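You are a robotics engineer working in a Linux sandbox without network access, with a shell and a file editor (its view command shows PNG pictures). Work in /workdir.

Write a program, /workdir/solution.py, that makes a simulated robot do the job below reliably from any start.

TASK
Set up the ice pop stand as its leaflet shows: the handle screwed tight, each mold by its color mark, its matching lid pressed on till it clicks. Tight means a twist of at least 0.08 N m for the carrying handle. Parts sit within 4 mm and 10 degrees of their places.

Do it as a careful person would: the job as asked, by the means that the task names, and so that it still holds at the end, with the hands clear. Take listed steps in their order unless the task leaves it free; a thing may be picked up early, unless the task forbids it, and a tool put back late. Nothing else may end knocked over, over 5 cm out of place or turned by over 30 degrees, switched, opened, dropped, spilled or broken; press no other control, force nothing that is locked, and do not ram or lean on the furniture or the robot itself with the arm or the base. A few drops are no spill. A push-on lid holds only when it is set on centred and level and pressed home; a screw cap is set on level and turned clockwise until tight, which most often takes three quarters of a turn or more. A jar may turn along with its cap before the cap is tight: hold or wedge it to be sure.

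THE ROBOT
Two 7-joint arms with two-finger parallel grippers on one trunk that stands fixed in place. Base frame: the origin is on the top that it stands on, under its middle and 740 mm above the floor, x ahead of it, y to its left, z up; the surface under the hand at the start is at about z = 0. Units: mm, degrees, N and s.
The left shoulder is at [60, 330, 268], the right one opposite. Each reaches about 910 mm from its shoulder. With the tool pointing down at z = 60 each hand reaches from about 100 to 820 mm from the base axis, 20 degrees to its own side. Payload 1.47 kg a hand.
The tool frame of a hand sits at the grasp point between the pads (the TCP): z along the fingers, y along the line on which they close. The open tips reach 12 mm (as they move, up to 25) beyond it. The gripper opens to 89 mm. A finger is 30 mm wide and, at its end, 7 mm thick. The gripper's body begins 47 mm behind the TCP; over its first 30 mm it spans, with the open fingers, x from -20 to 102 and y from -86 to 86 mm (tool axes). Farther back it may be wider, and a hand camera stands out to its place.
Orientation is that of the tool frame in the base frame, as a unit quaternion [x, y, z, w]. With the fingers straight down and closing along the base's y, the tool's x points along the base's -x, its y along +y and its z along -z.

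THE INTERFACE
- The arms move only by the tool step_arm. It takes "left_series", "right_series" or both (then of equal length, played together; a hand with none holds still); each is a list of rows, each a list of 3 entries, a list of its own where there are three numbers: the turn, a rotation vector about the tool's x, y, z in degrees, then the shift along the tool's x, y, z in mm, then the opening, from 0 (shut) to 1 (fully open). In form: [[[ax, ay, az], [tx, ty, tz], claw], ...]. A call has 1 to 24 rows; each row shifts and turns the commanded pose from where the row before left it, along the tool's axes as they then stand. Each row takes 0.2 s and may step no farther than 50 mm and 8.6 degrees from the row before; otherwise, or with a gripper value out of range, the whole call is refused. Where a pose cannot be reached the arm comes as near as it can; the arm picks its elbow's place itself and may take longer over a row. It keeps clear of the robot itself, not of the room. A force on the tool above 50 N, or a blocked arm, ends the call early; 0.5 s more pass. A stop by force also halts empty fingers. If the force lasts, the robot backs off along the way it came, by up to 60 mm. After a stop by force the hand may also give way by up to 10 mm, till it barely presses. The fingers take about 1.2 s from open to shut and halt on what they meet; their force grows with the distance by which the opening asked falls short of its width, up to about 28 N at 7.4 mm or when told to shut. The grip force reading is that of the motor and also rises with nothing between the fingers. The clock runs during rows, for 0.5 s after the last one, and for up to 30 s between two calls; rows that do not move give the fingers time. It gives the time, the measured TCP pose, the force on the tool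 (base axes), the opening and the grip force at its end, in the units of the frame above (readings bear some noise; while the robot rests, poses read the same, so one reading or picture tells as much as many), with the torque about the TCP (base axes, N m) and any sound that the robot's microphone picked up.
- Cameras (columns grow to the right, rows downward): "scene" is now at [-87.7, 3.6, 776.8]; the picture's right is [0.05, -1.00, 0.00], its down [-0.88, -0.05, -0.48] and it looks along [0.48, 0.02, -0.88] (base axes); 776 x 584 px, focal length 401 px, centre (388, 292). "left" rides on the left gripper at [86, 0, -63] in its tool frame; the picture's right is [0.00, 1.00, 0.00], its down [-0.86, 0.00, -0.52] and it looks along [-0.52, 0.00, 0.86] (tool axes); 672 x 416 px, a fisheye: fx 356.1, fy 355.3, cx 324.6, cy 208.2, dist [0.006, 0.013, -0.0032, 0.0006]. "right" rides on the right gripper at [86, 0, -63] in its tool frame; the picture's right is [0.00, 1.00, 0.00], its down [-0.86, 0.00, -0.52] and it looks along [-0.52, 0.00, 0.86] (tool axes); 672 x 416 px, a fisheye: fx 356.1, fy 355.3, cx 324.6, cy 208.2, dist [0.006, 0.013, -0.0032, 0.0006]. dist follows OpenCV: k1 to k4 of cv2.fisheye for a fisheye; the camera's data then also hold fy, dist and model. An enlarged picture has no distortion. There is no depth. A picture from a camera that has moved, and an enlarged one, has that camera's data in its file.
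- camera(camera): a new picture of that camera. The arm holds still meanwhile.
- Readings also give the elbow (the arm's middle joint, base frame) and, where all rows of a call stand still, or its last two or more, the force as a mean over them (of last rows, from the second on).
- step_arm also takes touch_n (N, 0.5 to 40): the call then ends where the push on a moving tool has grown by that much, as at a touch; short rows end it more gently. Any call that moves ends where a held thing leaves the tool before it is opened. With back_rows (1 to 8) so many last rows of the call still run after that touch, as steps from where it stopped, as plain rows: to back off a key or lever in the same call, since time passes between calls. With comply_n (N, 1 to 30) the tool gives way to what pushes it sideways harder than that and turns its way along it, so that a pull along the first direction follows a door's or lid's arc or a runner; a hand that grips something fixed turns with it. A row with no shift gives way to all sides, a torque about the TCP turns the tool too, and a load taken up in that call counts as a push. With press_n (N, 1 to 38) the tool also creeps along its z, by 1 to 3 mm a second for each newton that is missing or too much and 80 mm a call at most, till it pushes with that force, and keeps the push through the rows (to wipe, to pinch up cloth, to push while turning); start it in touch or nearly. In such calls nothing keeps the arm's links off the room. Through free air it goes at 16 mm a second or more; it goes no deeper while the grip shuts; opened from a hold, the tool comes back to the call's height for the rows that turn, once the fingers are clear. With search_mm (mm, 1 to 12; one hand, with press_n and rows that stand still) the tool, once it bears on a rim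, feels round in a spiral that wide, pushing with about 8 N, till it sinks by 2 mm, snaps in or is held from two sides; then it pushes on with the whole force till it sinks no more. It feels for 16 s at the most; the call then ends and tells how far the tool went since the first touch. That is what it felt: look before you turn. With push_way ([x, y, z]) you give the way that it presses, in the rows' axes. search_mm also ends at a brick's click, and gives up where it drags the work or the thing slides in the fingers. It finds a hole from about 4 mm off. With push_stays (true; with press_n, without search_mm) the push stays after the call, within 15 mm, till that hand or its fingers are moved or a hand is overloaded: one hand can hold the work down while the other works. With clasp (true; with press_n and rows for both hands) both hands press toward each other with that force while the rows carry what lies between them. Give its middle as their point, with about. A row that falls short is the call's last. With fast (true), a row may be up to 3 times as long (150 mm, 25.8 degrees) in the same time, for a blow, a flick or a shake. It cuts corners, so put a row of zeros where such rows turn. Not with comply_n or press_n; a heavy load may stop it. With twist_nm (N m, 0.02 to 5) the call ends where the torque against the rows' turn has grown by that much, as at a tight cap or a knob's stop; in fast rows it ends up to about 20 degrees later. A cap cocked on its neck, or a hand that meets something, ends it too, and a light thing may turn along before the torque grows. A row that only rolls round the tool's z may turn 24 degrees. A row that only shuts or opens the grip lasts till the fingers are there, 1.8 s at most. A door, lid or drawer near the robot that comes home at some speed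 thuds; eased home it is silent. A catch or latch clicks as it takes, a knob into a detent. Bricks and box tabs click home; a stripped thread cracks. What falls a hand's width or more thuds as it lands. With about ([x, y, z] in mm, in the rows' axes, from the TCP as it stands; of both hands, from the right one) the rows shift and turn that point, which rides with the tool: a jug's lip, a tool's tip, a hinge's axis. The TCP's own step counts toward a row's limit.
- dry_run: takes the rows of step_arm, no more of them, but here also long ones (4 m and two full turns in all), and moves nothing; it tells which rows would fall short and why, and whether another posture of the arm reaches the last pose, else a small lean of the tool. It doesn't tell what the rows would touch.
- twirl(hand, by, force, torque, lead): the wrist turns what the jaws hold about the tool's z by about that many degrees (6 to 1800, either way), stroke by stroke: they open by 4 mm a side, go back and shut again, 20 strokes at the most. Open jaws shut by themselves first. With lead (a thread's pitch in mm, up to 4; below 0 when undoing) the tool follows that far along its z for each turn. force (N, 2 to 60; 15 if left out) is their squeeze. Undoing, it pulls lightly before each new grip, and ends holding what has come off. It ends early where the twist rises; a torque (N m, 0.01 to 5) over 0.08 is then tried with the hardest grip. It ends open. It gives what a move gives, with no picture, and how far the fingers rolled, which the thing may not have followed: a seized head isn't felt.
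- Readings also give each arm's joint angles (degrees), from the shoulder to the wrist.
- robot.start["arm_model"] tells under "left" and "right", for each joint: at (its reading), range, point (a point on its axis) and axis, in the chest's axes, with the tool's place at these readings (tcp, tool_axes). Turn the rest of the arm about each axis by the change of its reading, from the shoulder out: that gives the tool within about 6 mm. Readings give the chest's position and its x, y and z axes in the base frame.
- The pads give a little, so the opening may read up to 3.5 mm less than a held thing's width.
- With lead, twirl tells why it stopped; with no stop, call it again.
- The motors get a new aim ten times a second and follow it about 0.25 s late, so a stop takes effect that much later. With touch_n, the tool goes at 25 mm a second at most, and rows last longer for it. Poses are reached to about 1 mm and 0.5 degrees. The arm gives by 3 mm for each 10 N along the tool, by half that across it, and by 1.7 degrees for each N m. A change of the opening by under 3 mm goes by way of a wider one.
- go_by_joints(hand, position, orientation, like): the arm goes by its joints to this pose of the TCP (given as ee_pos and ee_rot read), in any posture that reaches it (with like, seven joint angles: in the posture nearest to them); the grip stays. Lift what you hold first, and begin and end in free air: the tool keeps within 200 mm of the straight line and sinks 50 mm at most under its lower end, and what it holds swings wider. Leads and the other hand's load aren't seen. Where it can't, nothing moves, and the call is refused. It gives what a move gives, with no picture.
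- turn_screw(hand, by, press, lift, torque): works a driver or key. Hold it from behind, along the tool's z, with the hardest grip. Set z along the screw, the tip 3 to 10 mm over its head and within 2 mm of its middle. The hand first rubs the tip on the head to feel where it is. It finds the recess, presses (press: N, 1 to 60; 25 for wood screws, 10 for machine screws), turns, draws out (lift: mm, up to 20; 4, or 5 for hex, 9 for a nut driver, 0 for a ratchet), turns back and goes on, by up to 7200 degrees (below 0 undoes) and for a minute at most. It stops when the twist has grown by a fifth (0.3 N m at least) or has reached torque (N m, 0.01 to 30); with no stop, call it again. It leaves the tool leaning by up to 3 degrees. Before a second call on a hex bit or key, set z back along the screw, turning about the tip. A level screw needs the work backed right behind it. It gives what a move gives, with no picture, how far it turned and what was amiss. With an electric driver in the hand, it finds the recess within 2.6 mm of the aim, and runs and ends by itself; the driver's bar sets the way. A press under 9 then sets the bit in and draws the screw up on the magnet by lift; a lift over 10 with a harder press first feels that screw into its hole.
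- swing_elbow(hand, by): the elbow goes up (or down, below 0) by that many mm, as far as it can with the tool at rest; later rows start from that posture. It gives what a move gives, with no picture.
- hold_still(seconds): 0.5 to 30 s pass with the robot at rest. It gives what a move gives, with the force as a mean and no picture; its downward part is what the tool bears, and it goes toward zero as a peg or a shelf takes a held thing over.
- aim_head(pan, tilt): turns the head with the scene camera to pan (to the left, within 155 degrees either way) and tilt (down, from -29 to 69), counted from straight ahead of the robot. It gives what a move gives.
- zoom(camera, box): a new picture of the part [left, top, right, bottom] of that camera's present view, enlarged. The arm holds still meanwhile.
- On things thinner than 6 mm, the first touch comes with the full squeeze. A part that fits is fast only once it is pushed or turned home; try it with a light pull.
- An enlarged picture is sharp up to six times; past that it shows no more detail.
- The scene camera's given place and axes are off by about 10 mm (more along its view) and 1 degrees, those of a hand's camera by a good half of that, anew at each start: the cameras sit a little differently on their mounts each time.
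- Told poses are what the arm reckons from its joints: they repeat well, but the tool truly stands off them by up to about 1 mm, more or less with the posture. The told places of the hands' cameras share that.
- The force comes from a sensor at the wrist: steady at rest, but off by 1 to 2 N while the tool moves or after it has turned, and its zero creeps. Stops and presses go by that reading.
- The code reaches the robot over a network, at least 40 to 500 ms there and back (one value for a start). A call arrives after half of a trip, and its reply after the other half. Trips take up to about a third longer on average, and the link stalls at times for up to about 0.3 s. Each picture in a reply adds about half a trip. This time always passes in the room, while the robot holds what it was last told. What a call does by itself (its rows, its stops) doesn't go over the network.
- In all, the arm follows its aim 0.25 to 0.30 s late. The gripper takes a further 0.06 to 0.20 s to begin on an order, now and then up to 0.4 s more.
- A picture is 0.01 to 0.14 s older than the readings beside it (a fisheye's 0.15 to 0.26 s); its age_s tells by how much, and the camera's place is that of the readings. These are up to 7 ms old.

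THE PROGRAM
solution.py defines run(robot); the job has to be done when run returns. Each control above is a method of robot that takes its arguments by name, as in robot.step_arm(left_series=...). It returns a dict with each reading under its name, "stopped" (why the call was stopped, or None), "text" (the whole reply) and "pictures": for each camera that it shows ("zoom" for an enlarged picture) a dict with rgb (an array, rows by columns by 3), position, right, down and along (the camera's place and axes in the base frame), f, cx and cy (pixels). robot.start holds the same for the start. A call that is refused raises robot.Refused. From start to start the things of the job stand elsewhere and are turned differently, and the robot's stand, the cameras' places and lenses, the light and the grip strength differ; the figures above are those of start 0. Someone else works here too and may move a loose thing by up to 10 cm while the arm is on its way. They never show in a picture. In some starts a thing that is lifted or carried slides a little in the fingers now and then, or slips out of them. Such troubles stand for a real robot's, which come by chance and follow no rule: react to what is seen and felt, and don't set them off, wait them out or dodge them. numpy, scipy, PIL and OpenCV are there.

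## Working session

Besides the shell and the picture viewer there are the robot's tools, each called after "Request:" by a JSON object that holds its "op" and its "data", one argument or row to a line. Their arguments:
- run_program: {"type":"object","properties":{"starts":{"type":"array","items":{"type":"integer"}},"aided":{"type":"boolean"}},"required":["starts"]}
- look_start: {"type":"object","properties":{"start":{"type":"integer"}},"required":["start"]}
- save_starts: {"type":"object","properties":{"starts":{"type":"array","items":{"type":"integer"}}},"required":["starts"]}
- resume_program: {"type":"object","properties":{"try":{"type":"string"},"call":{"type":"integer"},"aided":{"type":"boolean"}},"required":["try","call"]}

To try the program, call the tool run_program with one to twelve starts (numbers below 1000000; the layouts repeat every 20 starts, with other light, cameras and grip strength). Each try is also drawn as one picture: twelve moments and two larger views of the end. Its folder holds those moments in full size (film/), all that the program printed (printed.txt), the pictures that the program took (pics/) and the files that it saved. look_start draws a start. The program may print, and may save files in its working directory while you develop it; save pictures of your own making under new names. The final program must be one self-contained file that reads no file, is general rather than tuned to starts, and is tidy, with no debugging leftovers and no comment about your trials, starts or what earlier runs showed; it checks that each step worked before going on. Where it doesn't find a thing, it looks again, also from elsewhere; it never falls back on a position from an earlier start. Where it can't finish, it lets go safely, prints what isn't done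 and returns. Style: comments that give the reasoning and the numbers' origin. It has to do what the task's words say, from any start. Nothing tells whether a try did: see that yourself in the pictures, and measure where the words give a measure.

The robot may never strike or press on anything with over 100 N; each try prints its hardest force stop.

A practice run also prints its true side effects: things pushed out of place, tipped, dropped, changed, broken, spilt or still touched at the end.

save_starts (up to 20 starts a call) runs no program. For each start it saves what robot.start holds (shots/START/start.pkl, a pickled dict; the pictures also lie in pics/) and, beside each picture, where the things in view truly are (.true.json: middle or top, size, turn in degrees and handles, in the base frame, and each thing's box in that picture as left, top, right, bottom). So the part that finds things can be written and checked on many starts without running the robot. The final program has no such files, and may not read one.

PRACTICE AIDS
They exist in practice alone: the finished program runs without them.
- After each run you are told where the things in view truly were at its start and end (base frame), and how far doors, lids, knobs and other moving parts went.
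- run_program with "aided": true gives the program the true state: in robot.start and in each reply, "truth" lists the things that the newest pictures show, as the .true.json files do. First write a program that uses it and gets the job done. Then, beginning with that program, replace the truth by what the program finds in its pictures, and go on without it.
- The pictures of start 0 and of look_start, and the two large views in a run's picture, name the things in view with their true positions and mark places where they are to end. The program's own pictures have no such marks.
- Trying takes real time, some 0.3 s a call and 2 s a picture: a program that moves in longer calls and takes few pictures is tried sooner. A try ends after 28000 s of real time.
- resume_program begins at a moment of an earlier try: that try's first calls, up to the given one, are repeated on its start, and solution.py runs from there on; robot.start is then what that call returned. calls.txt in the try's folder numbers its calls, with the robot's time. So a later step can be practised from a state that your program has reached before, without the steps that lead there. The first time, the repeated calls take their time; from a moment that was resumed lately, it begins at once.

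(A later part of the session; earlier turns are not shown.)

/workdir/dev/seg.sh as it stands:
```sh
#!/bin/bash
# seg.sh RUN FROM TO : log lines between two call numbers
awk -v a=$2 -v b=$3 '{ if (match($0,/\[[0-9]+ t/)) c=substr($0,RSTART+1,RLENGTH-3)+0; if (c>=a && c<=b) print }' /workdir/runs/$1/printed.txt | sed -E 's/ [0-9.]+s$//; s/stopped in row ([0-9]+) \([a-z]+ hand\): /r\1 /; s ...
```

```bash
cd /workdir; bash dev/seg.sh 022_start134 0 140 | cut -c1-150 | grep -v "^ *\[.*step_arm" | head -120
```

```text
 fit0 stand any v0(s1) s0.99 [226.4 4.9 28.8] h-55 err[-7.6 0.9 -8.7] tilt 0/0
 fit1 rack any v0(s1) s0.82 [428.7 8.7 80. ] h0 
 fit2 lid yellow v0(s1) s0.70 [460.2 83. 79.9] h0 err[-17.8 -0. -0.1] tilt 0/0
 fit3 lid blue v0(s1) s0.70 [461.6 -65.8 79.9] h0 err[-16.4 3.2 -0.1] tilt 0/0
 fit4 lid pink v0(s1) s0.93 [395.2 8.5 80. ] h1 err[-14.8 1.5 -0. ] tilt 0/0
 fit5 lid purple v0(s1) s0.72 [460.6 8.8 79.9] h-0 err[-17.3 1.8 -0.1] tilt 0/0
 fit6 lid black v0(s1) s0.88 [395.7 -66.2 80. ] h0 err[-14.3 2.8 0. ] tilt 0/0
 fit7 lid green v0(s1) s0.93 [394.4 83.5 80. ] h1 err[-15.6 0.5 0. ] tilt 0/0
 fit8 stand any v1(l1) s0.98 [233.9 3.4 38.5] h-56 err[-0.1 -0.6 1. ] tilt 0/0
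 fit9 stand any v2(l1) s1.00 [233.3 3.6 38.3] h-56 err[-0.7 -0.4 0.8] tilt 0/0
 fit10 stand any v3(l1) s1.00 [189.1 -10.4 38. ] h-55 err[4.1 1.6 0.5] tilt 0/0
 fit11 stand any v4(l1) s0.97 [185.3 -11.8 38. ] h-55 err[0.3 0.2 0.5] tilt 0/0
 calibrate [-16.5 15.7 -1.2] [0.2, -0.38, 1.43] [211. 4. 38.4] h-56.9 slack 13.8
Trouble: the stand moved while it was looked at.
 fit12 stand any v5(s1) s0.85 [177.3 -12. 30.2] h-54 err[-7.7 0. -7.3] tilt 0/0
 fit13 rack any v5(s1) s0.82 [428.8 8.7 80. ] h0 
 fit14 lid yellow v5(s1) s0.68 [460.2 82.9 79.9] h0 err[-17.7 -0.1 -0.1] tilt 0/0
 fit15 lid blue v5(s1) s0.70 [461.6 -65.8 79.9] h0 err[-16.4 3.1 -0.1] tilt 0/0
 fit16 lid pink v5(s1) s0.95 [395.3 8.5 80. ] h1 err[-14.7 1.5 -0. ] tilt 0/0
 fit17 lid purple v5(s1) s0.72 [460.6 8.8 79.9] h-0 err[-17.4 1.8 -0.1] tilt 0/0
 fit18 lid black v5(s1) s0.88 [395.7 -66.2 80. ] h0 err[-14.3 2.8 0. ] tilt 0/0
 fit19 lid green v5(s1) s0.93 [394.4 83.5 80. ] h1 err[-15.6 0.4 0. ] tilt 0/0
 fit20 stand any v6(l1) s0.96 [185.2 -13.3 38.7] h-55 err[ 0.1 -1.3 1.2] tilt 0/0
 fit21 stand any v7(l1) s1.00 [184.4 -12.7 38.2] h-55 err[-0.7 -0.6 0.7] tilt 0/0
 fit22 stand any v8(l1) s1.00 [185.5 -12.1 37.7] h-55 err[ 0.5 -0.1 0.2] tilt 0/0
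 fit23 stand any v9(l1) s0.87 [185.1 -12. 38. ] h-55 err[0.1 0. 0.5] tilt 0/0
 calibrate [-0.1 -0.3 0.8] [0.12, 0.05, -0.07] [185. -12.6 37.1] h-55.1 slack 0.4
 fit24 stand any v10(r1) s0.94 [177.3 -17.1 27.9] h-55 err[-7.8 -5. -9.6] tilt 1/0
 fit25 stand any v11(r1) s0.96 [189.9 -22.3 28.5] h-55 err[ 4.8 -10.4 -9. ] tilt 1/0
 fit26 stand any v12(r1) s1.00 [194.3 -7.5 27.3] h-55 err[ 9.4 4.4 -10.2] tilt 1/0
 fit27 stand any v13(r1) s0.96 [188.9 -9. 24.7] h-55 err[ 4. 2.9 -12.8] tilt 1/0
 calibrate [ 7.5 -6. -10.1] [-0.46, 0.3, 0.1] [185.6 -12.9 37.1] h-55.0 slack 0.4
 fit28 stand any v14(s1) s0.90 [177.2 -11.9 30.7] h-55 err[-7.9 0.1 -6.8] tilt 1/0
 calibrate [2.2 0.2 3.1] [0.06, -0.5, -0.4] [185.5 -12.9 37.1] h-54.9 slack 0.0
 fit29 rack any v14(s1) s0.87 [442.8 5.9 80. ] h-0 
 fit30 lid yellow v14(s9) s0.84 [475.8 81.3 79.9] h-1 err[-2.2 -1.7 -0.1] tilt 0/0
 fit31 lid blue v14(s9) s0.82 [476.9 -69.4 80. ] h1 err[-1.1 -0.4 0. ] tilt 0/0
 fit32 lid pink v14(s9) s0.80 [409.2 6.4 80. ] h-2 err[-0.8 -0.6 0. ] tilt 0/0
 fit33 lid purple v14(s9) s0.93 [475.8 6. 79.9] h-0 err[-2.2 -1. -0.1] tilt 0/0
 fit34 lid black v14(s9) s0.82 [409.3 -69.4 79.8] h1 err[-0.7 -0.4 -0.2] tilt 0/0
 fit35 lid green v14(s9) s0.96 [409.5 82.1 79.9] h-1 err[-0.5 -0.9 -0.1] tilt 0/0
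 fit36 mold yellow v14(s9) s0.72 [362.5 189.9 21.2] h1 err[ 0. -1.4 -0.8] tilt 89/89
 fit37 mold blue v14(s9) s0.70 [408.7 274.7 23.2] h-1 err[-1.9 -5.1 1.2] tilt 89/89
 fit38 mold pink v14(s9) s0.74 [ 328.8 -257.8 20.9] h-0 err[ 0.3 -1.8 -1.1] tilt 89/89
 fit39 mold purple v14(s9) s0.92 [237.7 188.6 21.9] h1 err[ 0.2 -1. -0.2] tilt 89/89
 fit40 mold black v14(s9) s0.87 [ 243.5 -170.3 21.8] h-0 err[-0. -0.4 -0.3] tilt 89/89
 fit41 mold green v14(s9) s0.73 [296.2 274.5 22.1] h1 err[ 0.7 -1.8 0.1] tilt 89/89
 fit42 handle None v14(s9) s0.38 [ 97.7 -343.9 8.8] h1 err[-339.2 -137.9 -1.7] tilt 0/0
[44 t89] hunt handle
 fit43 handle None v17(s1) s0.31 [189.7 -10.2 38.1] h-56 err[-250.6 193.5 27.5] tilt 3/0
 fit44 handle None v18(s1) s0.14 [190.8 -12.1 37.3] h-58 err[-250.2 192.6 26.7] tilt 3/0
 fit45 handle None v19(l1) s0.02 [185.9 -13.3 36.8] h-55 err[-251.9 193.1 26.3] tilt 1/0
 fit46 handle None v19(l1) s0.23 [ 345.6 -564.7 20.8] h166 err[-160.5 -340.7 -56.3] tilt 86/0
 fit47 handle None v19(l1) s0.06 [ 228.6 -571.7 17.3] h19 err[-141.3 -342.3 -56.7] tilt 84/0
 fit48 handle None v19(l1) s0.50 [ 243.3 -269.5 20.9] h22 err[-128.8 -36.9 -47.4] tilt 79/0
 fit49 handle None v19(l1) s0.72 [ 236.6 -120.2 14.2] h2 err[-128.9 88. -68. ] tilt 90/0
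 fit50 handle None v19(l1) s0.56 [ 282. -116.9 17.9] h8 err[-84.2 98.7 -59.6] tilt 86/0
 fit51 handle None v19(l1) s0.69 [404.1 130.4 90.6] h0 err[ 35.8 336.5 28.4] tilt 74/0
[51 t134] locate handle 
 fit52 handle None v23(r3) s0.46 [ 236.2 -117.9 21.2] h-0 err[-129.4 87.9 -65.1] tilt 93/0
 fit53 handle None v23(r3) s0.57 [ 245.1 -114.4 25.7] h-3 err[-120.7 88.7 -62.3] tilt 95/0
 fit54 handle None v23(r3) s0.39 [ 390.4 -117.1 9.4] h-2 err[-117.9 90.9 -67.9] tilt 86/0
 fit55 handle None v23(r3) s0.40 [ 233.2 -127.6 3.4] h1 err[-135.5 78.2 -57.4] tilt 73/0
 fit56 handle None v23(r3) s0.47 [ 367.6 -129. 41.4] h-0 err[-137.9 78. -60.9] tilt 107/0
[58 t168] locate handle 
 fit57 handle None v26(l3) s0.31 [402.3 129. 94.9] h0 err[ 34.8 335.5 29.8] tilt 76/0
 fit58 handle None v26(l3) s0.44 [366.9 130.7 167.6] h1 err[ 0.8 337.8 76.7] tilt 97/0
 fit59 handle None v26(l3) s0.49 [511.7 132.9 150.6] h1 err[ 3.7 337.7 76.9] tilt 83/0
 fit60 handle None v26(l3) s0.41 [389.4 126.4 81.5] h-0 err[ 23.9 332.2 -0.7] tilt 90/0
 fit61 handle None v26(l3) s0.47 [535.6 126. 80.5] h-0 err[ 27.1 332.1 -0.4] tilt 89/0
 fit62 handle None v20(r1) s0.00 [185.6 -12.8 37.1] h-55 err[-251.3 193.7 26.6] tilt 0/0
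 fit63 handle None v20(r1) s0.35 [ 418.7 -117.3 18.9] h1 err[ 53.1 89.8 -59.4] tilt 87/0
 fit64 handle None v20(r1) s0.28 [511. 261.3 17.1] h-170 err[ 3.9 454.4 -60. ] tilt 86/0
 fit65 handle None v20(r1) s0.37 [ 386.8 -116.8 18.8] h1 err[ 21.2 90. -58.8] tilt 86/0
 fit66 handle None v20(r1) s0.43 [258.7 136.1 16.2] h-2 err[-107.4 340.1 -57. ] tilt 83/0
 fit67 handle None v20(r1) s0.31 [407.2 256.9 15.1] h-6 err[ 40.8 455.2 -58.8] tilt 83/0
 fit68 handle None v20(r1) s0.69 [189.1 -79.8 14.1] h36 err[-190.2 168.5 -66.3] tilt 89/0
[65 t192] locate handle 
 fit69 handle None v29(r3) s0.52 [188.7 -81.5 12.7] h37 err[-191.4 167.8 -68.9] tilt 90/0
 fit70 handle None v29(r3) s0.56 [196.3 -96.6 50.5] h49 err[-196.5 160.1 -55.9] tilt 110/0
 fit71 handle None v29(r3) s0.38 [280.1 14. 11.4] h49 err[-199.5 168.1 -45.9] tilt 70/0
 fit72 handle None v29(r3) s0.66 [188.4 -82.7 9.4] h35 err[-189.7 164. -71.3] tilt 89/0
 fit73 handle None v29(r3) s0.54 [305.6 -2.5 13.9] h35 err[-190.1 162.7 -69.6] tilt 91/0
[73 t236] locate handle 
 fit74 handle None v32(l3) s0.31 [259.1 138. 17.1] h-1 err[-107. 342.2 -55.8] tilt 83/0
 fit75 handle None v32(l3) s0.42 [251.6 150. 5.3] h-0 err[-114.2 355.6 -70.9] tilt 85/0
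 fit76 handle None v32(l3) s0.31 [430.6 150. 8.4] h0 err[-77.8 355.7 -77.5] tilt 93/0
 fit77 handle None v32(l3) s0.40 [389.8 137.6 9. ] h-180 err[-118.7 343.1 -73.1] tilt 90/0
 fit78 handle None v32(l3) s0.38 [240.5 136. 9.1] h-179 err[-125. 343. -73.1] tilt 90/0
 fit79 handle None v33(l1) s0.00 [185.6 -12.9 37.1] h-55 err[-251.4 193.1 26.6] tilt 0/0
 fit80 handle None v33(l1) s0.29 [239.4 115.9 18.8] h-57 err[-158.6 262.2 -57.2] tilt 85/0
 fit81 handle None v33(l1) s0.56 [551.7 206.3 6.4] h-4 err[125.1 413.5 -4.9] tilt 8/0
 fit82 handle None v33(l1) s0.31 [239.8 133. 19.1] h-145 err[-255. 298.3 -52.3] tilt 81/0
 fit83 handle None v33(l1) s0.33 [595.9 199.2 14.6] h-5 err[229.5 399.6 -57.7] tilt 82/0
 fit84 handle None v33(l1) s0.39 [698.2 353.3 18.3] h104 err[244. 628.6 -59.3] tilt 86/0
 fit85 handle None v33(l1) s0.36 [364.2 126.7 16.6] h-94 err[-77.6 261.5 -60.2] tilt 86/0
[86 t288] locate handle 
 fit86 handle None v37(l3) s0.13 [550.4 205.5 6.4] h-3 err[124.2 413. -4.9] tilt 9/0
 fit87 handle None v37(l3) s0.23 [533.7 210.6 7.3] h-5 err[134.8 413.9 -14.3] tilt 32/0
 fit88 handle None v37(l3) s0.46 [613.5 209.9 141.8] h-3 err[138.2 415.7 -0.6] tilt 148/0
 fit89 handle None v37(l3) s0.37 [523.8 160.2 53.3] h90 err[ 86.5 437.7 -27.3] tilt 89/0
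 fit90 handle None v37(l3) s0.28 [513.7 312.3 47. ] h90 err[ 77.2 446.8 -36.5] tilt 91/0
[93 t321] locate handle 
 fit91 handle None v34(l1) s0.00 [185.6 -12.9 37.1] h-55 err[-251.4 193.1 26.6] tilt 0/0
 fit92 handle None v34(l1) s0.66 [362.1 126. 98.7] h-2 err[-11.1 330.1 48.9] tilt 63/0
 fit93 handle None v34(l1) s0.46 [401.9 148.9 18.2] h0 err[ 36.3 355.4 -59.1] tilt 86/0
 fit94 handle None v34(l1) s0.16 [233.3 95.7 18.3] h-54 err[-161.7 244. -60.6] tilt 88/0
 fit95 handle None v34(l1) s0.34 [163.7 347. 12.1] h0 err[-273.1 549.1 1.5] tilt 3/0
 fit96 handle None v34(l1) s0.06 [462.4 410.9 11. ] h-0 err[ 25. 616.9 0.5] tilt 0/0
 fit97 handle None v34(l1) s0.27 [513.8 221.8 18.2] h96 err[ 69. 498.4 -55.8] tilt 84/0
[95 t336] locate handle 
 fit98 handle None v41(l3) s0.30 [362.2 129.4 94.9] h-3 err[-11.3 332.2 45.6] tilt 63/0
 fit99 handle None v41(l3) s0.41 [328.9 128.8 170.2] h1 err[-36.8 335.4 83.8] tilt 94/0
 fit100 handle None v41(l3) s0.37 [477.6 129.5 169.9] h0 err[-30.8 335.1 90.9] tilt 88/0
 fit101 handle None v41(l3) s0.44 [501.7 116.8 100.3] h180 err[ -6.8 322.7 20. ] tilt 89/0
 fit102 handle None v41(l3) s0.44 [359. 128. 105.3] h179 err[ -6.5 332.6 23.3] tilt 90/0
[101 t364] locate handle 
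 fit103 handle None v44(l3) s0.33 [402.9 151.9 24.1] h-1 err[ 37.4 356.9 -56.8] tilt 89/0
 fit104 handle None v44(l3) s0.49 [387.3 151.2 38.9] h1 err[ 21.7 357.9 -45.6] tilt 92/0
 fit105 handle None v44(l3) s0.44 [517.9 150.4 31.9] h0 err[ 9.4 356. -48. ] tilt 88/0
```

```bash
cd /workdir; cat src/30_vision.py src/20_shapes.py; ls runs/022_start134 runs/022_start134/pics | head -60
```

```text
# ---------------------------------------------------------------------------
# Vision: a known shape is searched for by the contrast along its outline, then fitted to edges
# ---------------------------------------------------------------------------

# Hue and saturation after white balance. Wood and grey are there to compete with the parts.
TINTS = {name: saturation * np.exp(1j * np.radians(hue)) for name, hue, saturation in (
    ("yellow", 47, 0.88), ("blue", 227, 0.72), ("pink", 333, 0.58), ("purple", 268, 0.61),
    ("green", 133, 0.61), ("wood", 34, 0.53), ("shaded wood", 29, 0.66), ("grey", 0, 0.0))}
DARK = 0.36             # black parts show about 0.23 of white, shaded white 0.5 and more


def white_of(rgb):
    """A camera's colour for white: the bright, pale, unclipped pixels (table, stand, wall)."""
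    pixels = rgb[::3, ::3].reshape(-1, 3).astype(np.float32)
    top = pixels.max(1)
    pale = pixels[(pixels.min(1) > 0.55 * top) & (top < 250)]
    return np.median(pale[pale.sum(1) >= np.percentile(pale.sum(1), 60)], 0)


def sample(image, uv):
    """Interpolated values of an image at an array (rows, columns, 2) of pixel positions."""
    return cv2.remap(image, uv.astype(np.float32) - 0.5, None, cv2.INTER_LINEAR,
                     borderMode=cv2.BORDER_REPLICATE)


class View:
    """A picture with its camera. The mount is the frame in which the camera's error is constant."""

    def __init__(self, picture, mount, white, error, hands=()):
        self.picture, self.mount = picture, mount
        balanced = picture["rgb"].astype(np.float32) / white
        self.image = cv2.GaussianBlur(balanced, (0, 0), 0.7)
        # A lens blurs light, not pixel values: only with the gamma undone does an edge keep its place.
        self.light = cv2.GaussianBlur(balanced ** 2.2, (0, 0), 0.7)
        self.hands = list(hands)    # boxes round the robot's hands as they stood
        self.maps = {}
        self.fresh = None           # where it differs from an earlier picture, from 0 to 1
        self.correct(error)

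    def correct(self, error):
        """Put the camera where it truly is: off its told place by a shift and a turn."""
        told = np.array([self.picture[axis] for axis in ("right", "down", "along")])
        self.origin = self.picture["position"] + self.mount @ error[:3]
        self.axes = told @ turn(*(self.mount @ error[3:]))[:3, :3].T

    def compare(self, before):
        """Mark what has changed since a picture from the same place; searches then heed only that.
        Grain and soft shadows change a pixel by under 0.05 of white."""
        if before.image.shape == self.image.shape:
            change = np.abs(cv2.GaussianBlur(self.image - before.image, (0, 0), 1.0)).max(2)
            self.fresh = cv2.dilate(np.clip(10 * change - 0.5, 0, 1), np.ones((7, 7)))
        return self

    def project(self, points):
        lens = self.picture
        x, y, z = np.moveaxis((points - self.origin) @ self.axes.T, -1, 0)
        if lens.get("model") == "fisheye":
            radius = np.hypot(x, y) + 1e-9
            angle = np.arctan2(radius, z)
            scale = angle * np.polyval([*lens["dist"][::-1], 1.0], angle ** 2) / radius
        else:
            scale = 1.0 / np.maximum(z, 1.0)
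        return np.stack([lens["cx"] + lens["f"] * x * scale,
                         lens["cy"] + lens.get("fy", lens["f"]) * y * scale], -1)

    def slopes(self, points):
        """Pixels per mm that each point moves along the base's axes: (points, 2, 3)."""
        here = self.project(points)
        return np.stack([self.project(points + 0.1 * axis) - here for axis in np.eye(3)], -1) / 0.1

    def pixels_per_mm(self, point):
        return self.picture["f"] / np.linalg.norm(point - self.origin)

    def shows(self, uv, border=4):
        """Which pixel positions are in the picture."""
        return ((uv > border) & (uv < np.array(self.image.shape[1::-1]) - border)).all(-1)

    def tint(self):
        """Hue and saturation as one complex number. In the darkest pixels they are mostly grain."""
        hue, saturation, value = cv2.split(cv2.cvtColor(self.image, cv2.COLOR_RGB2HSV))
        return saturation * value / (value + 0.02) * np.exp(1j * np.radians(hue))

    def shares(self):
        """For each colour and pixel, from 0 to 1, how surely it is of that colour. "any" is any
        of the six but black, which slots and shadows look like too."""
        tint = self.tint()
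        votes = {name: np.exp(-np.abs(tint - TINTS[name]) ** 2 / 0.04, dtype=np.float32) for name in TINTS}
        total = sum(votes.values()) + 1e-9
        votes["any"] = sum(votes[name] for name in LEAFLET_ORDER if name != "black")
        votes["black"] = votes["grey"] / (1 + np.exp(np.minimum((self.image.max(2) - DARK) / 0.04, 30)))
        return {name: votes[name] / total for name in (*LEAFLET_ORDER, "any")}

    def maps_of(self, colour):
        """The maps made for a colour. They are large, so only one colour's are kept."""
        if colour not in self.maps:
            self.maps = {colour: {}}
        return self.maps[colour]

    def likeness(self, colour, blur):
        """A colour's share or, for None, the picture itself, blurred."""
        maps = self.maps_of(colour)
        if blur not in maps:
            maps[blur] = cv2.GaussianBlur(self.shares()[colour] if colour else self.image, (0, 0), blur)
        return maps[blur]

    def tinge(self, colour):
        """Like a colour's share, but it fades only slowly where glare washes it out, as on edges."""
        maps = self.maps_of(colour)
        if "tinge" not in maps:
            tint, tinge = self.tint(), self.shares()[colour]
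            for name in LEAFLET_ORDER if colour == "any" else (colour,):
                if name == "black":
                    more = np.minimum(1, 2.8 * (DARK + 0.2 - self.image.max(2))) - 1.5 * np.abs(tint)
                else:
                    more = np.minimum(1, (tint / TINTS[name]).real) - 1.6 * np.abs((tint / TINTS[name]).imag)
                tinge = np.maximum(tinge, more, dtype=np.float32)
            maps["tinge"] = tinge
        return maps["tinge"]


class Finder:
    """Looks for one shape in some views; boxes in the way hide parts of its outline."""

    def __init__(self, views, shape, colour, in_the_way=(), least_seen=0.0):
        self.views, self.shape, self.colour = views, shape, colour
        self.in_the_way = list(in_the_way)
        self.least_seen = least_seen    # if a smaller share of the outline is in view, support suffers

    def outline(self, view, pose, spacing):
        """Points on the silhouette that nothing hides, their pixels and outward normals, and how
        many points the whole silhouette has."""
        pieces = [carry(pose, points) for points in self.shape]
        # Hulls are taken in a flat picture aimed at the shape, where straight edges stay straight.
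        ahead = np.concatenate(pieces).mean(0) - view.origin
        ahead /= np.linalg.norm(ahead)
        side = np.cross(view.axes[1], ahead)
        basis = np.array([side, np.cross(ahead, side), ahead])

        def flatten(points):
            x = (points - view.origin) @ basis.T
            return view.picture["f"] * x[:, :2] / np.maximum(x[:, 2:], 1.0)

        hulls = []
        for points in pieces:
            ring = cv2.convexHull(flatten(points).astype(np.float32), returnPoints=False).ravel()
            hulls.append(points[np.append(ring, ring[0])])
        rims = [flatten(hull) for hull in hulls]
        points, ways, owners = [], [], []
        for own, (hull, rim) in enumerate(zip(hulls, rims)):
            run = np.append(0, np.cumsum(np.hypot(*np.diff(rim, axis=0).T)))
            at = np.arange(min(spacing, run[-1]) / 2, run[-1], spacing)
            points.append(np.stack([np.interp(at, run, hull[:, i]) for i in range(3)], 1))
            ways.append(np.diff(hull, axis=0)[np.searchsorted(run, at, "right") - 1])
            owners.append(np.full(len(at), own))
        points, ways, owners = map(np.concatenate, (points, ways, owners))
        flat, outer = flatten(points), np.ones(len(points), bool)
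        for own, rim in enumerate(rims):
            edge, off = np.diff(rim, axis=0), flat[:, None] - rim[:-1]
            depth = (edge[:, 0] * off[..., 1] - edge[:, 1] * off[..., 0]) / (np.hypot(*edge.T) + 1e-9)
            outer &= (owners == own) | (depth.min(1) < -1.5)
        seen = outer & ~blocked(view.origin, points, self.in_the_way + view.hands)
        points, ways = points[seen], ways[seen]
        uv = view.project(points)
        along = view.project(points + 0.1 * ways / np.linalg.norm(ways, axis=1)[:, None]) - uv
        normals = along[:, ::-1] * (1, -1) / (np.hypot(*along.T)[:, None] + 1e-12)
        return points, uv, normals, outer.sum()

    def contrast(self, view, pose, offsets, step):
        """How well the outline parts the shape from its ground, for each of many small shifts:
        the sums over its points, and how many count."""
        scale = view.pixels_per_mm(pose[:3, 3])
        points, uv, normals, whole = self.outline(view, pose, 4.0 * scale)
        if not len(points):
            return np.zeros((2, len(offsets)))
        uv = uv + (offsets @ view.slopes(points).reshape(-1, 3).T).reshape(len(offsets), -1, 2)
        reach = max(1.5, 0.6 * step * scale)
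        image = view.likeness(self.colour, 0.5 * round(reach))
        across = sample(image, uv - reach * normals) - sample(image, uv + reach * normals)
        if self.colour is None:
            # White and steel have no colour of their own: any clean edge along the outline
            # counts, however faint, but print and wood grain, which also change along it, do not.
            way = 1.5 * reach * normals[:, ::-1] * (1, -1)
            along = np.linalg.norm(sample(image, uv - way) - sample(image, uv + way), axis=2)
            across = np.linalg.norm(across, axis=2)
            across = (across - along) / (across + along + 0.04)
        if view.fresh is not None:
            across *= 0.2 + 0.8 * sample(view.fresh, uv)
        seen = view.shows(uv)
        # A mostly hidden outline must not win on the strength of a few points.
        return np.array([(across * seen).sum(1), np.maximum(seen.sum(1), 0.5 * whole)])

    def search(self, seeds, offsets, step):
        """The best shift of each seed pose, as (score, pose), the best first."""
        found = []
        for seed in seeds:
            total, count = sum(self.contrast(view, seed, offsets, step) for view in self.views)
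            score = total / np.maximum(count, 1)
            found.append((float(score.max()), shift(*offsets[score.argmax()]) @ seed))
        return sorted(found, key=lambda item: -item[0])

    def edges(self, view, pose, reach):
        """The picture's edges within reach (pixels) of the outline: the outline's points and
        normals, the pixels matched, and how clear each match is (0 to 1)."""
        points, uv, normals, _ = self.outline(view, pose, 3.0)
        seen = view.shows(uv)
        points, uv, normals = points[seen], uv[seen], normals[seen]
        if not len(points):
            return points, normals, uv, np.zeros(0)
        scale, reach = view.pixels_per_mm(pose[:3, 3]), int(np.ceil(reach))
        deep = int(max(3, 3.5 * scale))     # glossy parts mirror their ground for 3 mm from the outline
        lines = uv[:, None] + np.arange(-reach - deep, reach + 4)[:, None] * normals[:, None]
        way = max(1.0, 0.4 * scale) * normals[:, None, ::-1] * (1, -1)

        def profile(image):
            return np.mean([sample(image, lines + side * way) for side in (-2, -1, 0, 1, 2)], 0)

        def at(values, offset):
            return values[:, deep + offset:deep + offset + 2 * reach + 1]

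        def slope(values, offset):
            return np.linalg.norm(at(values, offset + 1) - at(values, offset - 1), axis=2)

        light, strength = profile(view.light), slope(profile(view.image), 0)
        before, here, after = [slope(light, offset) for offset in (-1, 0, 1)]
        clear = strength / (strength + 0.04) * (here >= before) * (here > after)
        if self.colour is not None:
            tinge = profile(view.tinge(self.colour))
            inside = np.max([at(tinge, -2), at(tinge, -3), np.mean([at(tinge, -k) for k in range(2, deep + 1)], 0)], 0)
            clear *= np.sqrt(np.clip(2.0 * (inside - np.minimum(at(tinge, 2), at(tinge, 3))) - 0.1, 0, 1))
            clear *= strength ** 2 / (strength ** 2 + 0.03 ** 2)
        offsets = np.arange(-reach, reach + 1)
        best = np.arange(len(points)), (clear * np.exp(-0.5 * (offsets / (reach + 1.0)) ** 2)).argmax(1)
        bend = np.minimum(before[best] - 2 * here[best] + after[best], -1e-6)
        offset = offsets[best[1]] + np.clip(0.5 * (before[best] - after[best]) / bend, -0.5, 0.5)
        return points, normals, uv + offset[:, None] * normals, clear[best]

    def fit(self, guess, spread, frame=None, reach=4.0):
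        """Fit a pose to the edges: (support, pose).

        spread tells how far the guess may be off, in mm along and degrees about the axes of a
        frame (by default the base's axes at the guess); reach, how far off (mm) edges are looked
        for at first.
        """
        frame = shift(*guess[:3, 3]) if frame is None else frame
        pivot, axes = frame[:3, 3], np.kron(np.eye(2), frame[:3, :3])
        stiffness = axes @ np.diag(1.0 / np.square(spread)) @ axes.T
        change, pose = np.zeros(6), guess
        for share in (1.0, 1.0, 0.7, 0.7, 0.5, 0.35, 0.25, 0.0):
            matrix, pull = stiffness.copy(), -stiffness @ change
            for view in self.views:
                scale = view.pixels_per_mm(pivot)
                # Neighbouring points err together: 8 mm of outline make one measure, which is
                # good to 0.25 mm and a thousandth of the distance.
                trust = 3.0 / (8 * scale) / (scale * (0.25 + np.linalg.norm(pivot - view.origin) / 1000)) ** 2
                pixels = max(2.0, 0.8 * scale, share * reach * scale)
                points, normals, found, clear = self.edges(view, pose, pixels)
                if len(points):
                    miss = ((found - view.project(points)) * normals).sum(1)
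                    slope = np.einsum("pi,pij->pj", normals, view.slopes(points))
                    slope = np.hstack([slope, np.radians(np.cross(points - pivot - change[:3], slope))])
                    weight = trust * clear / (1 + (miss / (0.4 * pixels)) ** 2)
                    matrix += slope.T @ (weight[:, None] * slope)
                    pull += slope.T @ (weight * miss)
            change += np.linalg.solve(matrix, pull)
            pose = nudge(guess, change, pivot)
        return self.support(pose), pose

    def support(self, pose):
        """The share of the outline in view that has an edge within 1 mm, or 1.5 pixels."""
        hits = [[]]
        for view in self.views:
            near = max(1.5, view.pixels_per_mm(pose[:3, 3]))
            points, _, found, clear = self.edges(view, pose, near + 0.5)
            hits.append((np.linalg.norm(found - view.project(points), axis=1) < near) & (clear > 0.3))
        hits = np.concatenate(hits)
        whole = sum(self.outline(view, pose, 3.0)[3] for view in self.views) if self.least_seen else 0
        share = hits.sum() / max(len(hits), 40, self.least_seen * whole)
        # With no colour to tell them by, stray edges fit more easily: squared, the shares compare.
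        return share if self.colour else share ** 2

    def best(self, seeds, offsets, step, spread, frame=None, tries=2):
        """Search, then fit the best few: (support, pose)."""
        found = self.search(seeds, offsets, step)[:tries]
        return max((self.fit(pose, spread, frame, max(3.0, step)) for _, pose in found), key=lambda item: item[0])


def calibrate(views, sightings, stand, spread):
    """A camera's error from its views of the stand's marks: (error, stand's pose, worst slack).

    sightings holds the stand as each view alone shows it; spread, how far the stand may be off
    in x, y, z and heading. Each view gets some slack, since the arm stands up to 1 mm off.
    """
    marks, matches = Finder(views, SHAPES["stand"], "any"), []
    for view, sighting in zip(views, sightings):
        points, normals, found, clear = marks.edges(view, sighting, 2.0)
        good = clear > 0.3
        matches.append((carry(inverse(sighting), points[good]), normals[good], found[good]))

    def placed(values):
        return nudge(stand, np.array([*values[6:9], 0, 0, values[9]]))

    def misses(values):
        slack = values[10:].reshape(-1, 3)
        # What is expected beforehand: the mount within 8 mm and 0.7 degrees, the arm within 0.5 mm.
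        rows = [values[:3] / 8.0, values[3:6] / 0.7, values[6:10] / spread, slack.ravel() / 0.5]
        for view, off, (points, normals, found) in zip(views, slack, matches):
            view.correct(values[:6])
            miss = ((view.project(carry(placed(values), points) + off) - found) * normals).sum(1)
            rows.append(miss / 2.0)
        return np.concatenate(rows)

    values = least_squares(misses, np.zeros(10 + 3 * len(views))).x
    misses(values)
    return values[:6], placed(values), np.abs(values[10:]).max()


def patches(amount, points, count):
    """The middles of the largest patches of an amount (0 to 1) on a map of points 4 mm apart."""
    amount, found = cv2.GaussianBlur(amount.astype(np.float32), (0, 0), 2.5), []
    while len(found) < count and amount.max() > 0.15:
        found.append(points[np.unravel_index(amount.argmax(), amount.shape)])
        amount[np.linalg.norm(points - found[-1], axis=2) < 40] = 0
    return np.reshape(found, (-1, 3))


# ---------------------------------------------------------------------------
# The parts, measured in close-up pictures. Each has z up as it is fitted, y along its width
# and x across it.
# ---------------------------------------------------------------------------

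LEAFLET_ORDER = ("yellow", "blue", "pink", "purple", "black", "green")

STAND_TOP = 37.0        # the stand's frame is in the middle of its top face
SLOT_DEPTH = 29.5
STUD_HEIGHT = 12.0
SEATS = [(row, column) for row in (1, -1) for column in (-1, 0, 1)]
SEAT_PITCH = 66.0
SLOT_ROW = 32.0
MARK_ROW = 50.5
MOLD_LENGTH = 85.0      # a mold's frame is in the middle of its rim
STICK_LENGTH = 62.0     # a lid's frame is under its plate
PLUG_LENGTH = 6.0
TAB_TOP = 44.0
HANDLE_LENGTH = 143.0   # the handle's frame is in the mouth of its socket
BOARD_TOP = 10.0
RACK_TOP = 80.0
RACK_PLACES = [(row * 34.0, column * 76.0) for row in (1, -1) for column in (-1, 0, 1)]
RING = 32               # points round each level of a piece


def piece(power, *levels):
    """Points of a convex piece through superellipses, each (z, size in x, size in y).

    The power is 2 for a round piece; the higher it is, the sharper are the corners.
    """
    angles = np.arange(RING) * 2 * np.pi / RING
    ring = np.stack([np.cos(angles), np.sin(angles)], 1).round(9)
    ring = np.sign(ring) * np.abs(ring) ** (2 / power)
    return np.concatenate([np.c_[ring * (x / 2, y / 2), np.full(len(ring), z)] for z, x, y in levels])


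# What the cameras look for: lists of convex pieces. Of the stand, these are its colour marks.
SHAPES = {
    "stand": [piece(200, (0, 9, 34)) + (row * MARK_ROW, column * SEAT_PITCH, 0) for row, column in SEATS],
    "mold": [piece(5, (0, 23.6, 45.6), (-83, 19.6, 37.6), (-MOLD_LENGTH, 16.5, 34.5))],
    "lid": [piece(30, (0, 28, 50), (1.3, 30, 52), (2.7, 30, 52), (4, 28, 50)),
            piece(8, (4, 10, 22), (42, 10, 22), (43.4, 8.8, 20.8), (TAB_TOP, 6, 18)),
            piece(200, (0, 17.5, 35), (-4, 17.5, 35), (-PLUG_LENGTH, 13.5, 31)),
            piece(200, (-PLUG_LENGTH, 3, 11), (-59, 3, 11), (-STICK_LENGTH, 1.5, 6))],
    "handle": [piece(2, (0, 16, 16), (13, 16, 16), (14, 14, 14)),
               piece(2, (14, 12, 12), (117, 12, 12)),
               piece(2, (117, 24, 24), (121, 32, 32), (138, 32, 32), (HANDLE_LENGTH, 24, 24))],
}
SLOTS = [piece(200, (0, 24, 44)) + (row * SLOT_ROW, column * SEAT_PITCH, 0) for row, column in SEATS]

# What the hands keep clear of: boxes. Four of them make an octagon round the handle's knob.
SOLIDS = {
    "stand": np.array([box((-60, 60), (-105, 105), (-STAND_TOP, 0))]),
    "mold": np.array([box((-12, 12), (-23, 23), (-42, 0)), box((-11, 11), (-21, 21), (-MOLD_LENGTH, -42))]),
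    "lid": np.array([box((-15, 15), (-26, 26), (0, 4)), box((-5, 5), (-11, 11), (4, TAB_TOP)),
                     box((-9, 9), (-18, 18), (-PLUG_LENGTH, 0)), box((-2, 2), (-6, 6), (-STICK_LENGTH, 0))]),
    "handle": np.array([box((-7, 7), (-7, 7), (0, 117))]
                       + [turn(z=a) @ box((-16, 16), (-6.7, 6.7), (117, HANDLE_LENGTH)) for a in range(0, 180, 45)]),
}
MIDDLES = {"stand": 0.0, "mold": -MOLD_LENGTH / 2, "lid": 4.0, "handle": 85.0}   # along z, as seen

CLUTTER = box((-200, 900), (-900, 900), (-40, 33))  # the table, and the boards with their rails
# The robot's fixed parts: foot, plate and pole under its head, and the arms' columns as octagons.
TRUNK = [box((-52, 52), (-52, 52), (0, 60)), box((-100, 78), (-30, 30), (55, 112)), box((-60, 28), (-22, 22), (100, 800))]
POSTS = (0, 0), (60, 330), (60, -330)
TRUNK += [shift(*post) @ turn(z=a) @ box((-65, 65), (-27, 27), (0, 400)) for post in POSTS[1:] for a in (0, 45, 90, 135)]
# In the frame of the rack's six places. It is open in front; behind it the leaflet leans back to the wall.
RACK = box((-65, 75), (-115, 115), (-RACK_TOP, 0))
RACK_PLATES = [box((-62, 75), (-115, 115), (-5, 0)), box((-65, 75), (-118, 118), (-RACK_TOP, -74)),
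               box((-62, 75), (104, 113), (-74, -5)), box((-62, 75), (-113, -104), (-74, -5))]
LEAFLET = shift(75, 0, -RACK_TOP) @ turn(y=26) @ box((0, 100), (-250, 240), (0, 310))
WALL = box((255, 500), (-1500, 1500), (-100, 1200))


class Part:
    """A part: where it is, and whether it is fitted."""

    def __init__(self, kind, colour):
        self.kind, self.colour = kind, colour
        self.name = f"{colour} {kind}" if colour in LEAFLET_ORDER else kind
        self.shape, self.solid = SHAPES[kind], SOLIDS[kind]
        self.pose = None        # None while it is lost
        self.hint = None        # about where it should be then
        self.home = None        # where it was last picked up
        self.searches = 0       # that did not find it
        self.fitted = False

    def middle(self, pose=None):
        return carry(self.pose if pose is None else pose, (0, 0, MIDDLES[self.kind]))


runs/022_start134:
calls.txt
film
film.png
pics
printed.txt
solution.py
spy.pkl

runs/022_start134/pics:
000_left.json
000_left.png
000_right.json
000_right.png
000_scene.json
000_scene.png
002_scene.json
002_scene.png
011_zoom.json
011_zoom.png
014_left.json
014_left.png
016_left.json
016_left.png
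019_left.json
019_left.png
021_left.json
021_left.png
027_zoom.json
027_zoom.png
030_left.json
030_left.png
032_left.json
032_left.png
035_left.json
035_left.png
037_left.json
037_left.png
043_right.json
043_right.png
045_right.json
045_right.png
048_right.json
048_right.png
050_right.json
050_right.png
053_zoom.json
053_zoom.png
054_zoom.json
054_zoom.png
055_zoom.json
055_zoom.png
056_zoom.json
056_zoom.png
058_zoom.json
058_zoom.png
060_zoom.json
060_zoom.png
064_zoom.json
064_zoom.png
```

```bash
cd /workdir; cat dev/show.py | head -60; cat dev/a1.py; cat dev/spy.py
```

```text
# show.py RUN f12 f13 v3 ... : overlays of fits / plain views
from t1 import *
import glob
def load(run):
    return pickle.load(open(glob.glob(f'/workdir/runs/{run}*/spy.pkl')[0],'rb'))
def view(D,i):
    d=D['views'][i]; v=View(dict(d['p'],rgb=cv2.imdecode(d['jpg'],1)),d['mount'],d['white'],d['error'],d['hands']); v.truth=d['truth']; v.index=i; v.cam=d['cam']; return v
def finder(D,k):
    f=D['fits'][k]; V=[view(D,i) for i in f['views']]
    for v,(o,a) in zip(V,f['origins']): v.origin,v.axes=o,a
    shape=SHAPES.get(f['kind']) or (f['kind']=='slots' and SLOTS) or [SHAPES['lid'][0]+(x,y,0) for x,y in RACK_PLACES]
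    return f,Finder(V,shape,f['colour'],f['way'])
def bgr(v): return (np.clip(v.picture['rgb']/v.picture['rgb'].mean()*.45,0,1)**.8*255).astype(np.uint8)[:,:,::-1].copy()
def overlay(F,v,pose,m=30,size=420):
    uv=v.project(carry(pose,np.concatenate(F.shape))); H,W=v.image.shape[:2]
    a=np.clip(uv.min(0)-m,0,[W-20,H-20]).astype(int); b=np.clip(uv.max(0)+m,a+20,[W,H]).astype(int)
    s=size/max(b-a); im=cv2.resize(bgr(v)[a[1]:b[1],a[0]:b[0]],None,fx=s,fy=s,interpolation=cv2.INTER_CUBIC)
    pts,n,f,c=F.edges(v,pose,max(2,.6*v.pixels_per_mm(pose[:3,3])))
    for u,ok in zip(v.project(pts),c>.3): cv2.circle(im,tuple(np.round(((u-a)*s-.5)*8).astype(int)),7,(0,255,0) if ok else (0,0,255),-1,cv2.LINE_AA,3)
    return im
if __name__=='__main__':
    D=load(sys.argv[1]); ims=[]; size=420
    for a in sys.argv[2:]:
        if a[0]=='s': size=int(a[1:]); continue
        if a[0]=='v':
            im=bgr(view(D,int(a[1:]))); s=size/max(im.shape); out=[cv2.resize(im,None,fx=s,fy=s,interpolation=cv2.INTER_AREA)]
        else:
            f,F=finder(D,int(a[1:])); out=[overlay(F,v,f['pose'],size=size) for v in (F.views[-2:] if a[0]=='f' else F.views)]
        for im in out: cv2.putText(im,a,(2,14),0,.5,(0,255,255)); ims.append(im)
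    sheet(ims,min(len(ims),max(1,1700//size)),'/workdir/pics/a.png')
from fake import *
import glob
def load(run): return pickle.load(open(glob.glob(f'/workdir/runs/{run}*/spy.pkl')[0],'rb'))
def restored(run,call,cls=Job):
    n=int(run.split('start')[1])%20; f=Fake(n); job=cls(f); st=load(run)['ckpt'][call]
    for a in sorted(job.arms, key=lambda arm: -arm.sign * arm.pose[1, 3]): job.retire(a)
    for p,s in zip(job.parts,st['parts']): p.pose,p.fitted,p.home=s[0],s[1],s[-1]
    job.fixtures,job.seats=st['fixtures'],st['seats']; vars(job).update(st['extra']); job.place_rack(job.rack); job.backdrop = [job.rack @ LEAFLET, job.rack @ WALL]
    return job,f,st
def seg(a0,a1,b0,b1):
    t=np.linspace(0,1,41)[:,None]; A=a0+t*(a1-a0); B=b0+t*(b1-b0)
    return np.linalg.norm(A[:,None]-B,axis=2).min()
def skel(arm,q):
    T,p,_=arm.forward(q); return [p[1]*(1,1,0),p[1],p[3],p[5],carry(T,(0,0,-247)),carry(T,(0,0,-60))]
if __name__=='__main__':
    D=load('017_start107'); print(sorted(D['ckpt']))
    job,f,st=restored('017_start107',239) if 239 in D['ckpt'] else restored('017_start107',238)
    L,R=job.arms; print(L.rest_joints,R.rest_joints); print(np.array(skel(L,L.rest_joints)))
    o,l,h=st['arms'][1]; part=job.parts[l]; print(part.name,h)
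    m,yaw=job.plan_fit(R,part,h); way=job.way_in(part,h,yaw)
    for pose in [shift(z=150)@way[0],way[0],way[-1]]:
        q=job.reach(R,[pose])[-1]; a=skel(L,L.rest_joints); b=skel(R,q); print(pose[:3,3],q); print(np.array(b))
        print(np.array([[seg(a[i],a[i+1],b[j],b[j+1]) for j in range(5)] for i in range(5)]).round())
        print(job.arm_room(R,[pose],[q]))


# ---- dev wrapper -----------------------------------------------------------
import resource, pickle, time, functools, traceback
np.set_printoptions(precision=1, suppress=True, linewidth=220)
SPY = dict(views=[], truth=None, t=0, calls=0, n=0)
def _truth_update(tr):
    if not tr: return
    old = SPY.setdefault('tr', [])
    SPY['truth'] = tr
def _wrap(cls, name, after=None, before=None):
    f = getattr(cls, name)
    @functools.wraps(f)
    def g(*a, **k):
        if before: before(*a, **k)
        r = f(*a, **k)
        if after: after(r, *a, **k)
        return r
    setattr(cls, name, g)
class SpyRobot:
    def __init__(s, robot):
        s._r = robot; s.start = robot.start; s.Refused = robot.Refused; _truth_update(robot.start.get('truth'))
    def __getattr__(s, name):
        f = getattr(s._r, name)
        def g(**k):
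            SPY['calls'] += 1
            r = f(**k); SPY['t'] = r.get('t', SPY['t'])
            if name == 'dry_run':
                if 'short' in r['text'] or not SPY.get('dry'): print(f"   [{SPY['calls']} t{SPY['t']:.0f}] dry {r['text'][:170]}")
                SPY['dry'] = 1
                return r
            if r.get('pictures'): _truth_update(r.get('truth'))
            extra = [l for l in r['text'].split('\n') if not any(l.startswith(p) for p in ('stops so far', 't:', 'left_', 'right_', 'chest', 'head pan', 'left joints', 'right joints', 'stopped'))] if name not in ('camera', 'zoom') else []
            if r['stopped'] or extra:
                h = k.get('hand') or ('left' if 'left_series' in k else 'right')
                print(f"   [{SPY['calls']} t{SPY['t']:.0f}] {name} {h} {np.array(r[h+'_ee_pos'])} F{np.array(r[h+'_wrist_force'])} w{r[h+'_grip_width']} {(r['stopped'] or '').replace('the force on the tool changed by as much as was asked','TOUCH').split('; the commanded')[0][:150]} {' | '.join(extra)[:200]}")
            return r
        return g
def _after_take(view, cam, *a, **k):
    view.index = len(SPY['views']); view.cam = cam.name; view.truth = SPY['truth']
    p = {k: v for k, v in view.picture.items() if k != 'rgb'}
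    SPY['views'].append(dict(p=p, jpg=cv2.imencode('.jpg', view.picture['rgb'], [1, 97, cv2.IMWRITE_JPEG_SAMPLING_FACTOR, cv2.IMWRITE_JPEG_SAMPLING_FACTOR_444])[1], cam=cam.name, mount=view.mount, white=cam.white, error=cam.error, hands=view.hands, truth=SPY['truth'], call=SPY['calls']))
_wrap(Camera, 'take', _after_take)
def _kind(shape):
    return next((k for k, v in SHAPES.items() if v is shape), 'slots' if shape is SLOTS else 'rack')
def _vs_truth(kind, pose, truth):
    names = dict(stand='pop stand', mold='pop mold', lid='stick lid', handle='carrying handle')
    if not truth or kind not in names: return ''
    c = carry(pose, (0, 0, dict(stand=-12.5, mold=-42.5, lid=-9, handle=71.5)[kind]))
    ts = [t for t in truth if t['name'] == names[kind]]
    if not ts: return ''
    t = min(ts, key=lambda t: np.linalg.norm(c - t['centre']))
    return f"err{c - t['centre']} tilt {angle_between(pose[:3, 2], (0, 0, 1)):.0f}/{t['tilt']}"
DEPTH = [0]
def _log_fit(name):
    f = getattr(Finder, name)
    def g(self, *a, **k):
        DEPTH[0] += 1; t0 = time.process_time()
        try: r = f(self, *a, **k)
        finally: DEPTH[0] -= 1
        if not DEPTH[0]:
            kind = _kind(self.shape); v = self.views[-1]
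            SPY.setdefault('fits', []).append(dict(kind=kind, colour=self.colour, views=[x.index for x in self.views], pose=r[1], support=r[0], way=self.in_the_way, args=a, kw=k, fn=name, origins=[(x.origin, x.axes) for x in self.views]))
            print(f"   fit{len(SPY['fits'])-1} {kind} {self.colour} v{v.index}({v.cam[0]}{len(self.views)}) s{r[0]:.2f} {r[1][:3, 3]} h{heading(r[1]):.0f} {_vs_truth(kind, r[1], v.truth)} {time.process_time()-t0:.1f}s")
        return r
    setattr(Finder, name, g)
_log_fit('fit'); _log_fit('best')
def checkpoint(job):
    SPY.setdefault('ckpt', {})[SPY['calls']] = dict(parts=[(p.pose, p.fitted, p.home) for p in job.parts], fixtures=job.fixtures, seats=job.seats,
        cams={k: (c.white, c.error) for k, c in job.cameras.items()}, extra={k: v for k, v in vars(job).items() if k in ('rack',)},
        arms=[(a.opening, job.parts.index(a.load) if a.load else None, a.hold) for a in job.arms])
def restore(robot, state, call):
    robot.start['pictures'] = {h: robot.camera(camera=h)['pictures'][h] for h in ('left', 'right')}
    job = Job(robot)
    for p, s in zip(job.parts, state['parts']): p.pose, p.fitted, p.home = s[0], s[1], s[-1]
    job.fixtures, job.seats = state['fixtures'], state['seats']; vars(job).update(state['extra']); job.place_rack(job.rack); job.backdrop = [job.rack @ LEAFLET, job.rack @ WALL]
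    for k, (w, e) in state['cams'].items(): job.cameras[k].white, job.cameras[k].error = w, e
    for a, (o, l, h) in zip(job.arms, state['arms']): a.opening, a.load, a.hold, a.held_width = o, job.parts[l] if l is not None else None, h, a.width
    SPY['calls'] += call
    return job
def trace(cls, *names):
    for name in names:
        def before(self, *a, _n=name, **k):
            print(f"[{SPY['calls']} t{SPY['t']:.0f}] {_n}", *[getattr(x, 'side', None) or getattr(x, 'name', '') or getattr(x, 'style', '') for x in a])
            if _n in ('fetch', 'hand_over', 'hunt', 'look_round', 'hold_stand'): checkpoint(self)
        if hasattr(cls, name): _wrap(cls, name, before=before)
_cal = calibrate
def calibrate(*a):
    r = _cal(*a); print('   calibrate', r[0][:3], (r[0][3:]).round(2).tolist(), r[1][:3, 3], f'h{heading(r[1]):.1f} slack {r[2]:.1f}'); return r
def spied(f):
    def run(robot):
        t0 = time.time()
        try: f(SpyRobot(robot))
        except Exception: print('\n'.join(l[:160] for l in traceback.format_exc().split('\n') if l.strip(' ^~'))[-900:])
        finally:
            pickle.dump(dict(views=SPY['views'], fits=SPY.get('fits'), ckpt=SPY.get('ckpt')), open('spy.pkl', 'wb'))
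            print(f"END calls {SPY['calls']} views {len(SPY['views'])} t {SPY['t']:.0f} cpu {time.process_time():.0f} real {time.time()-t0:.0f} rss {resource.getrusage(0).ru_maxrss//1024}")
    return run
```

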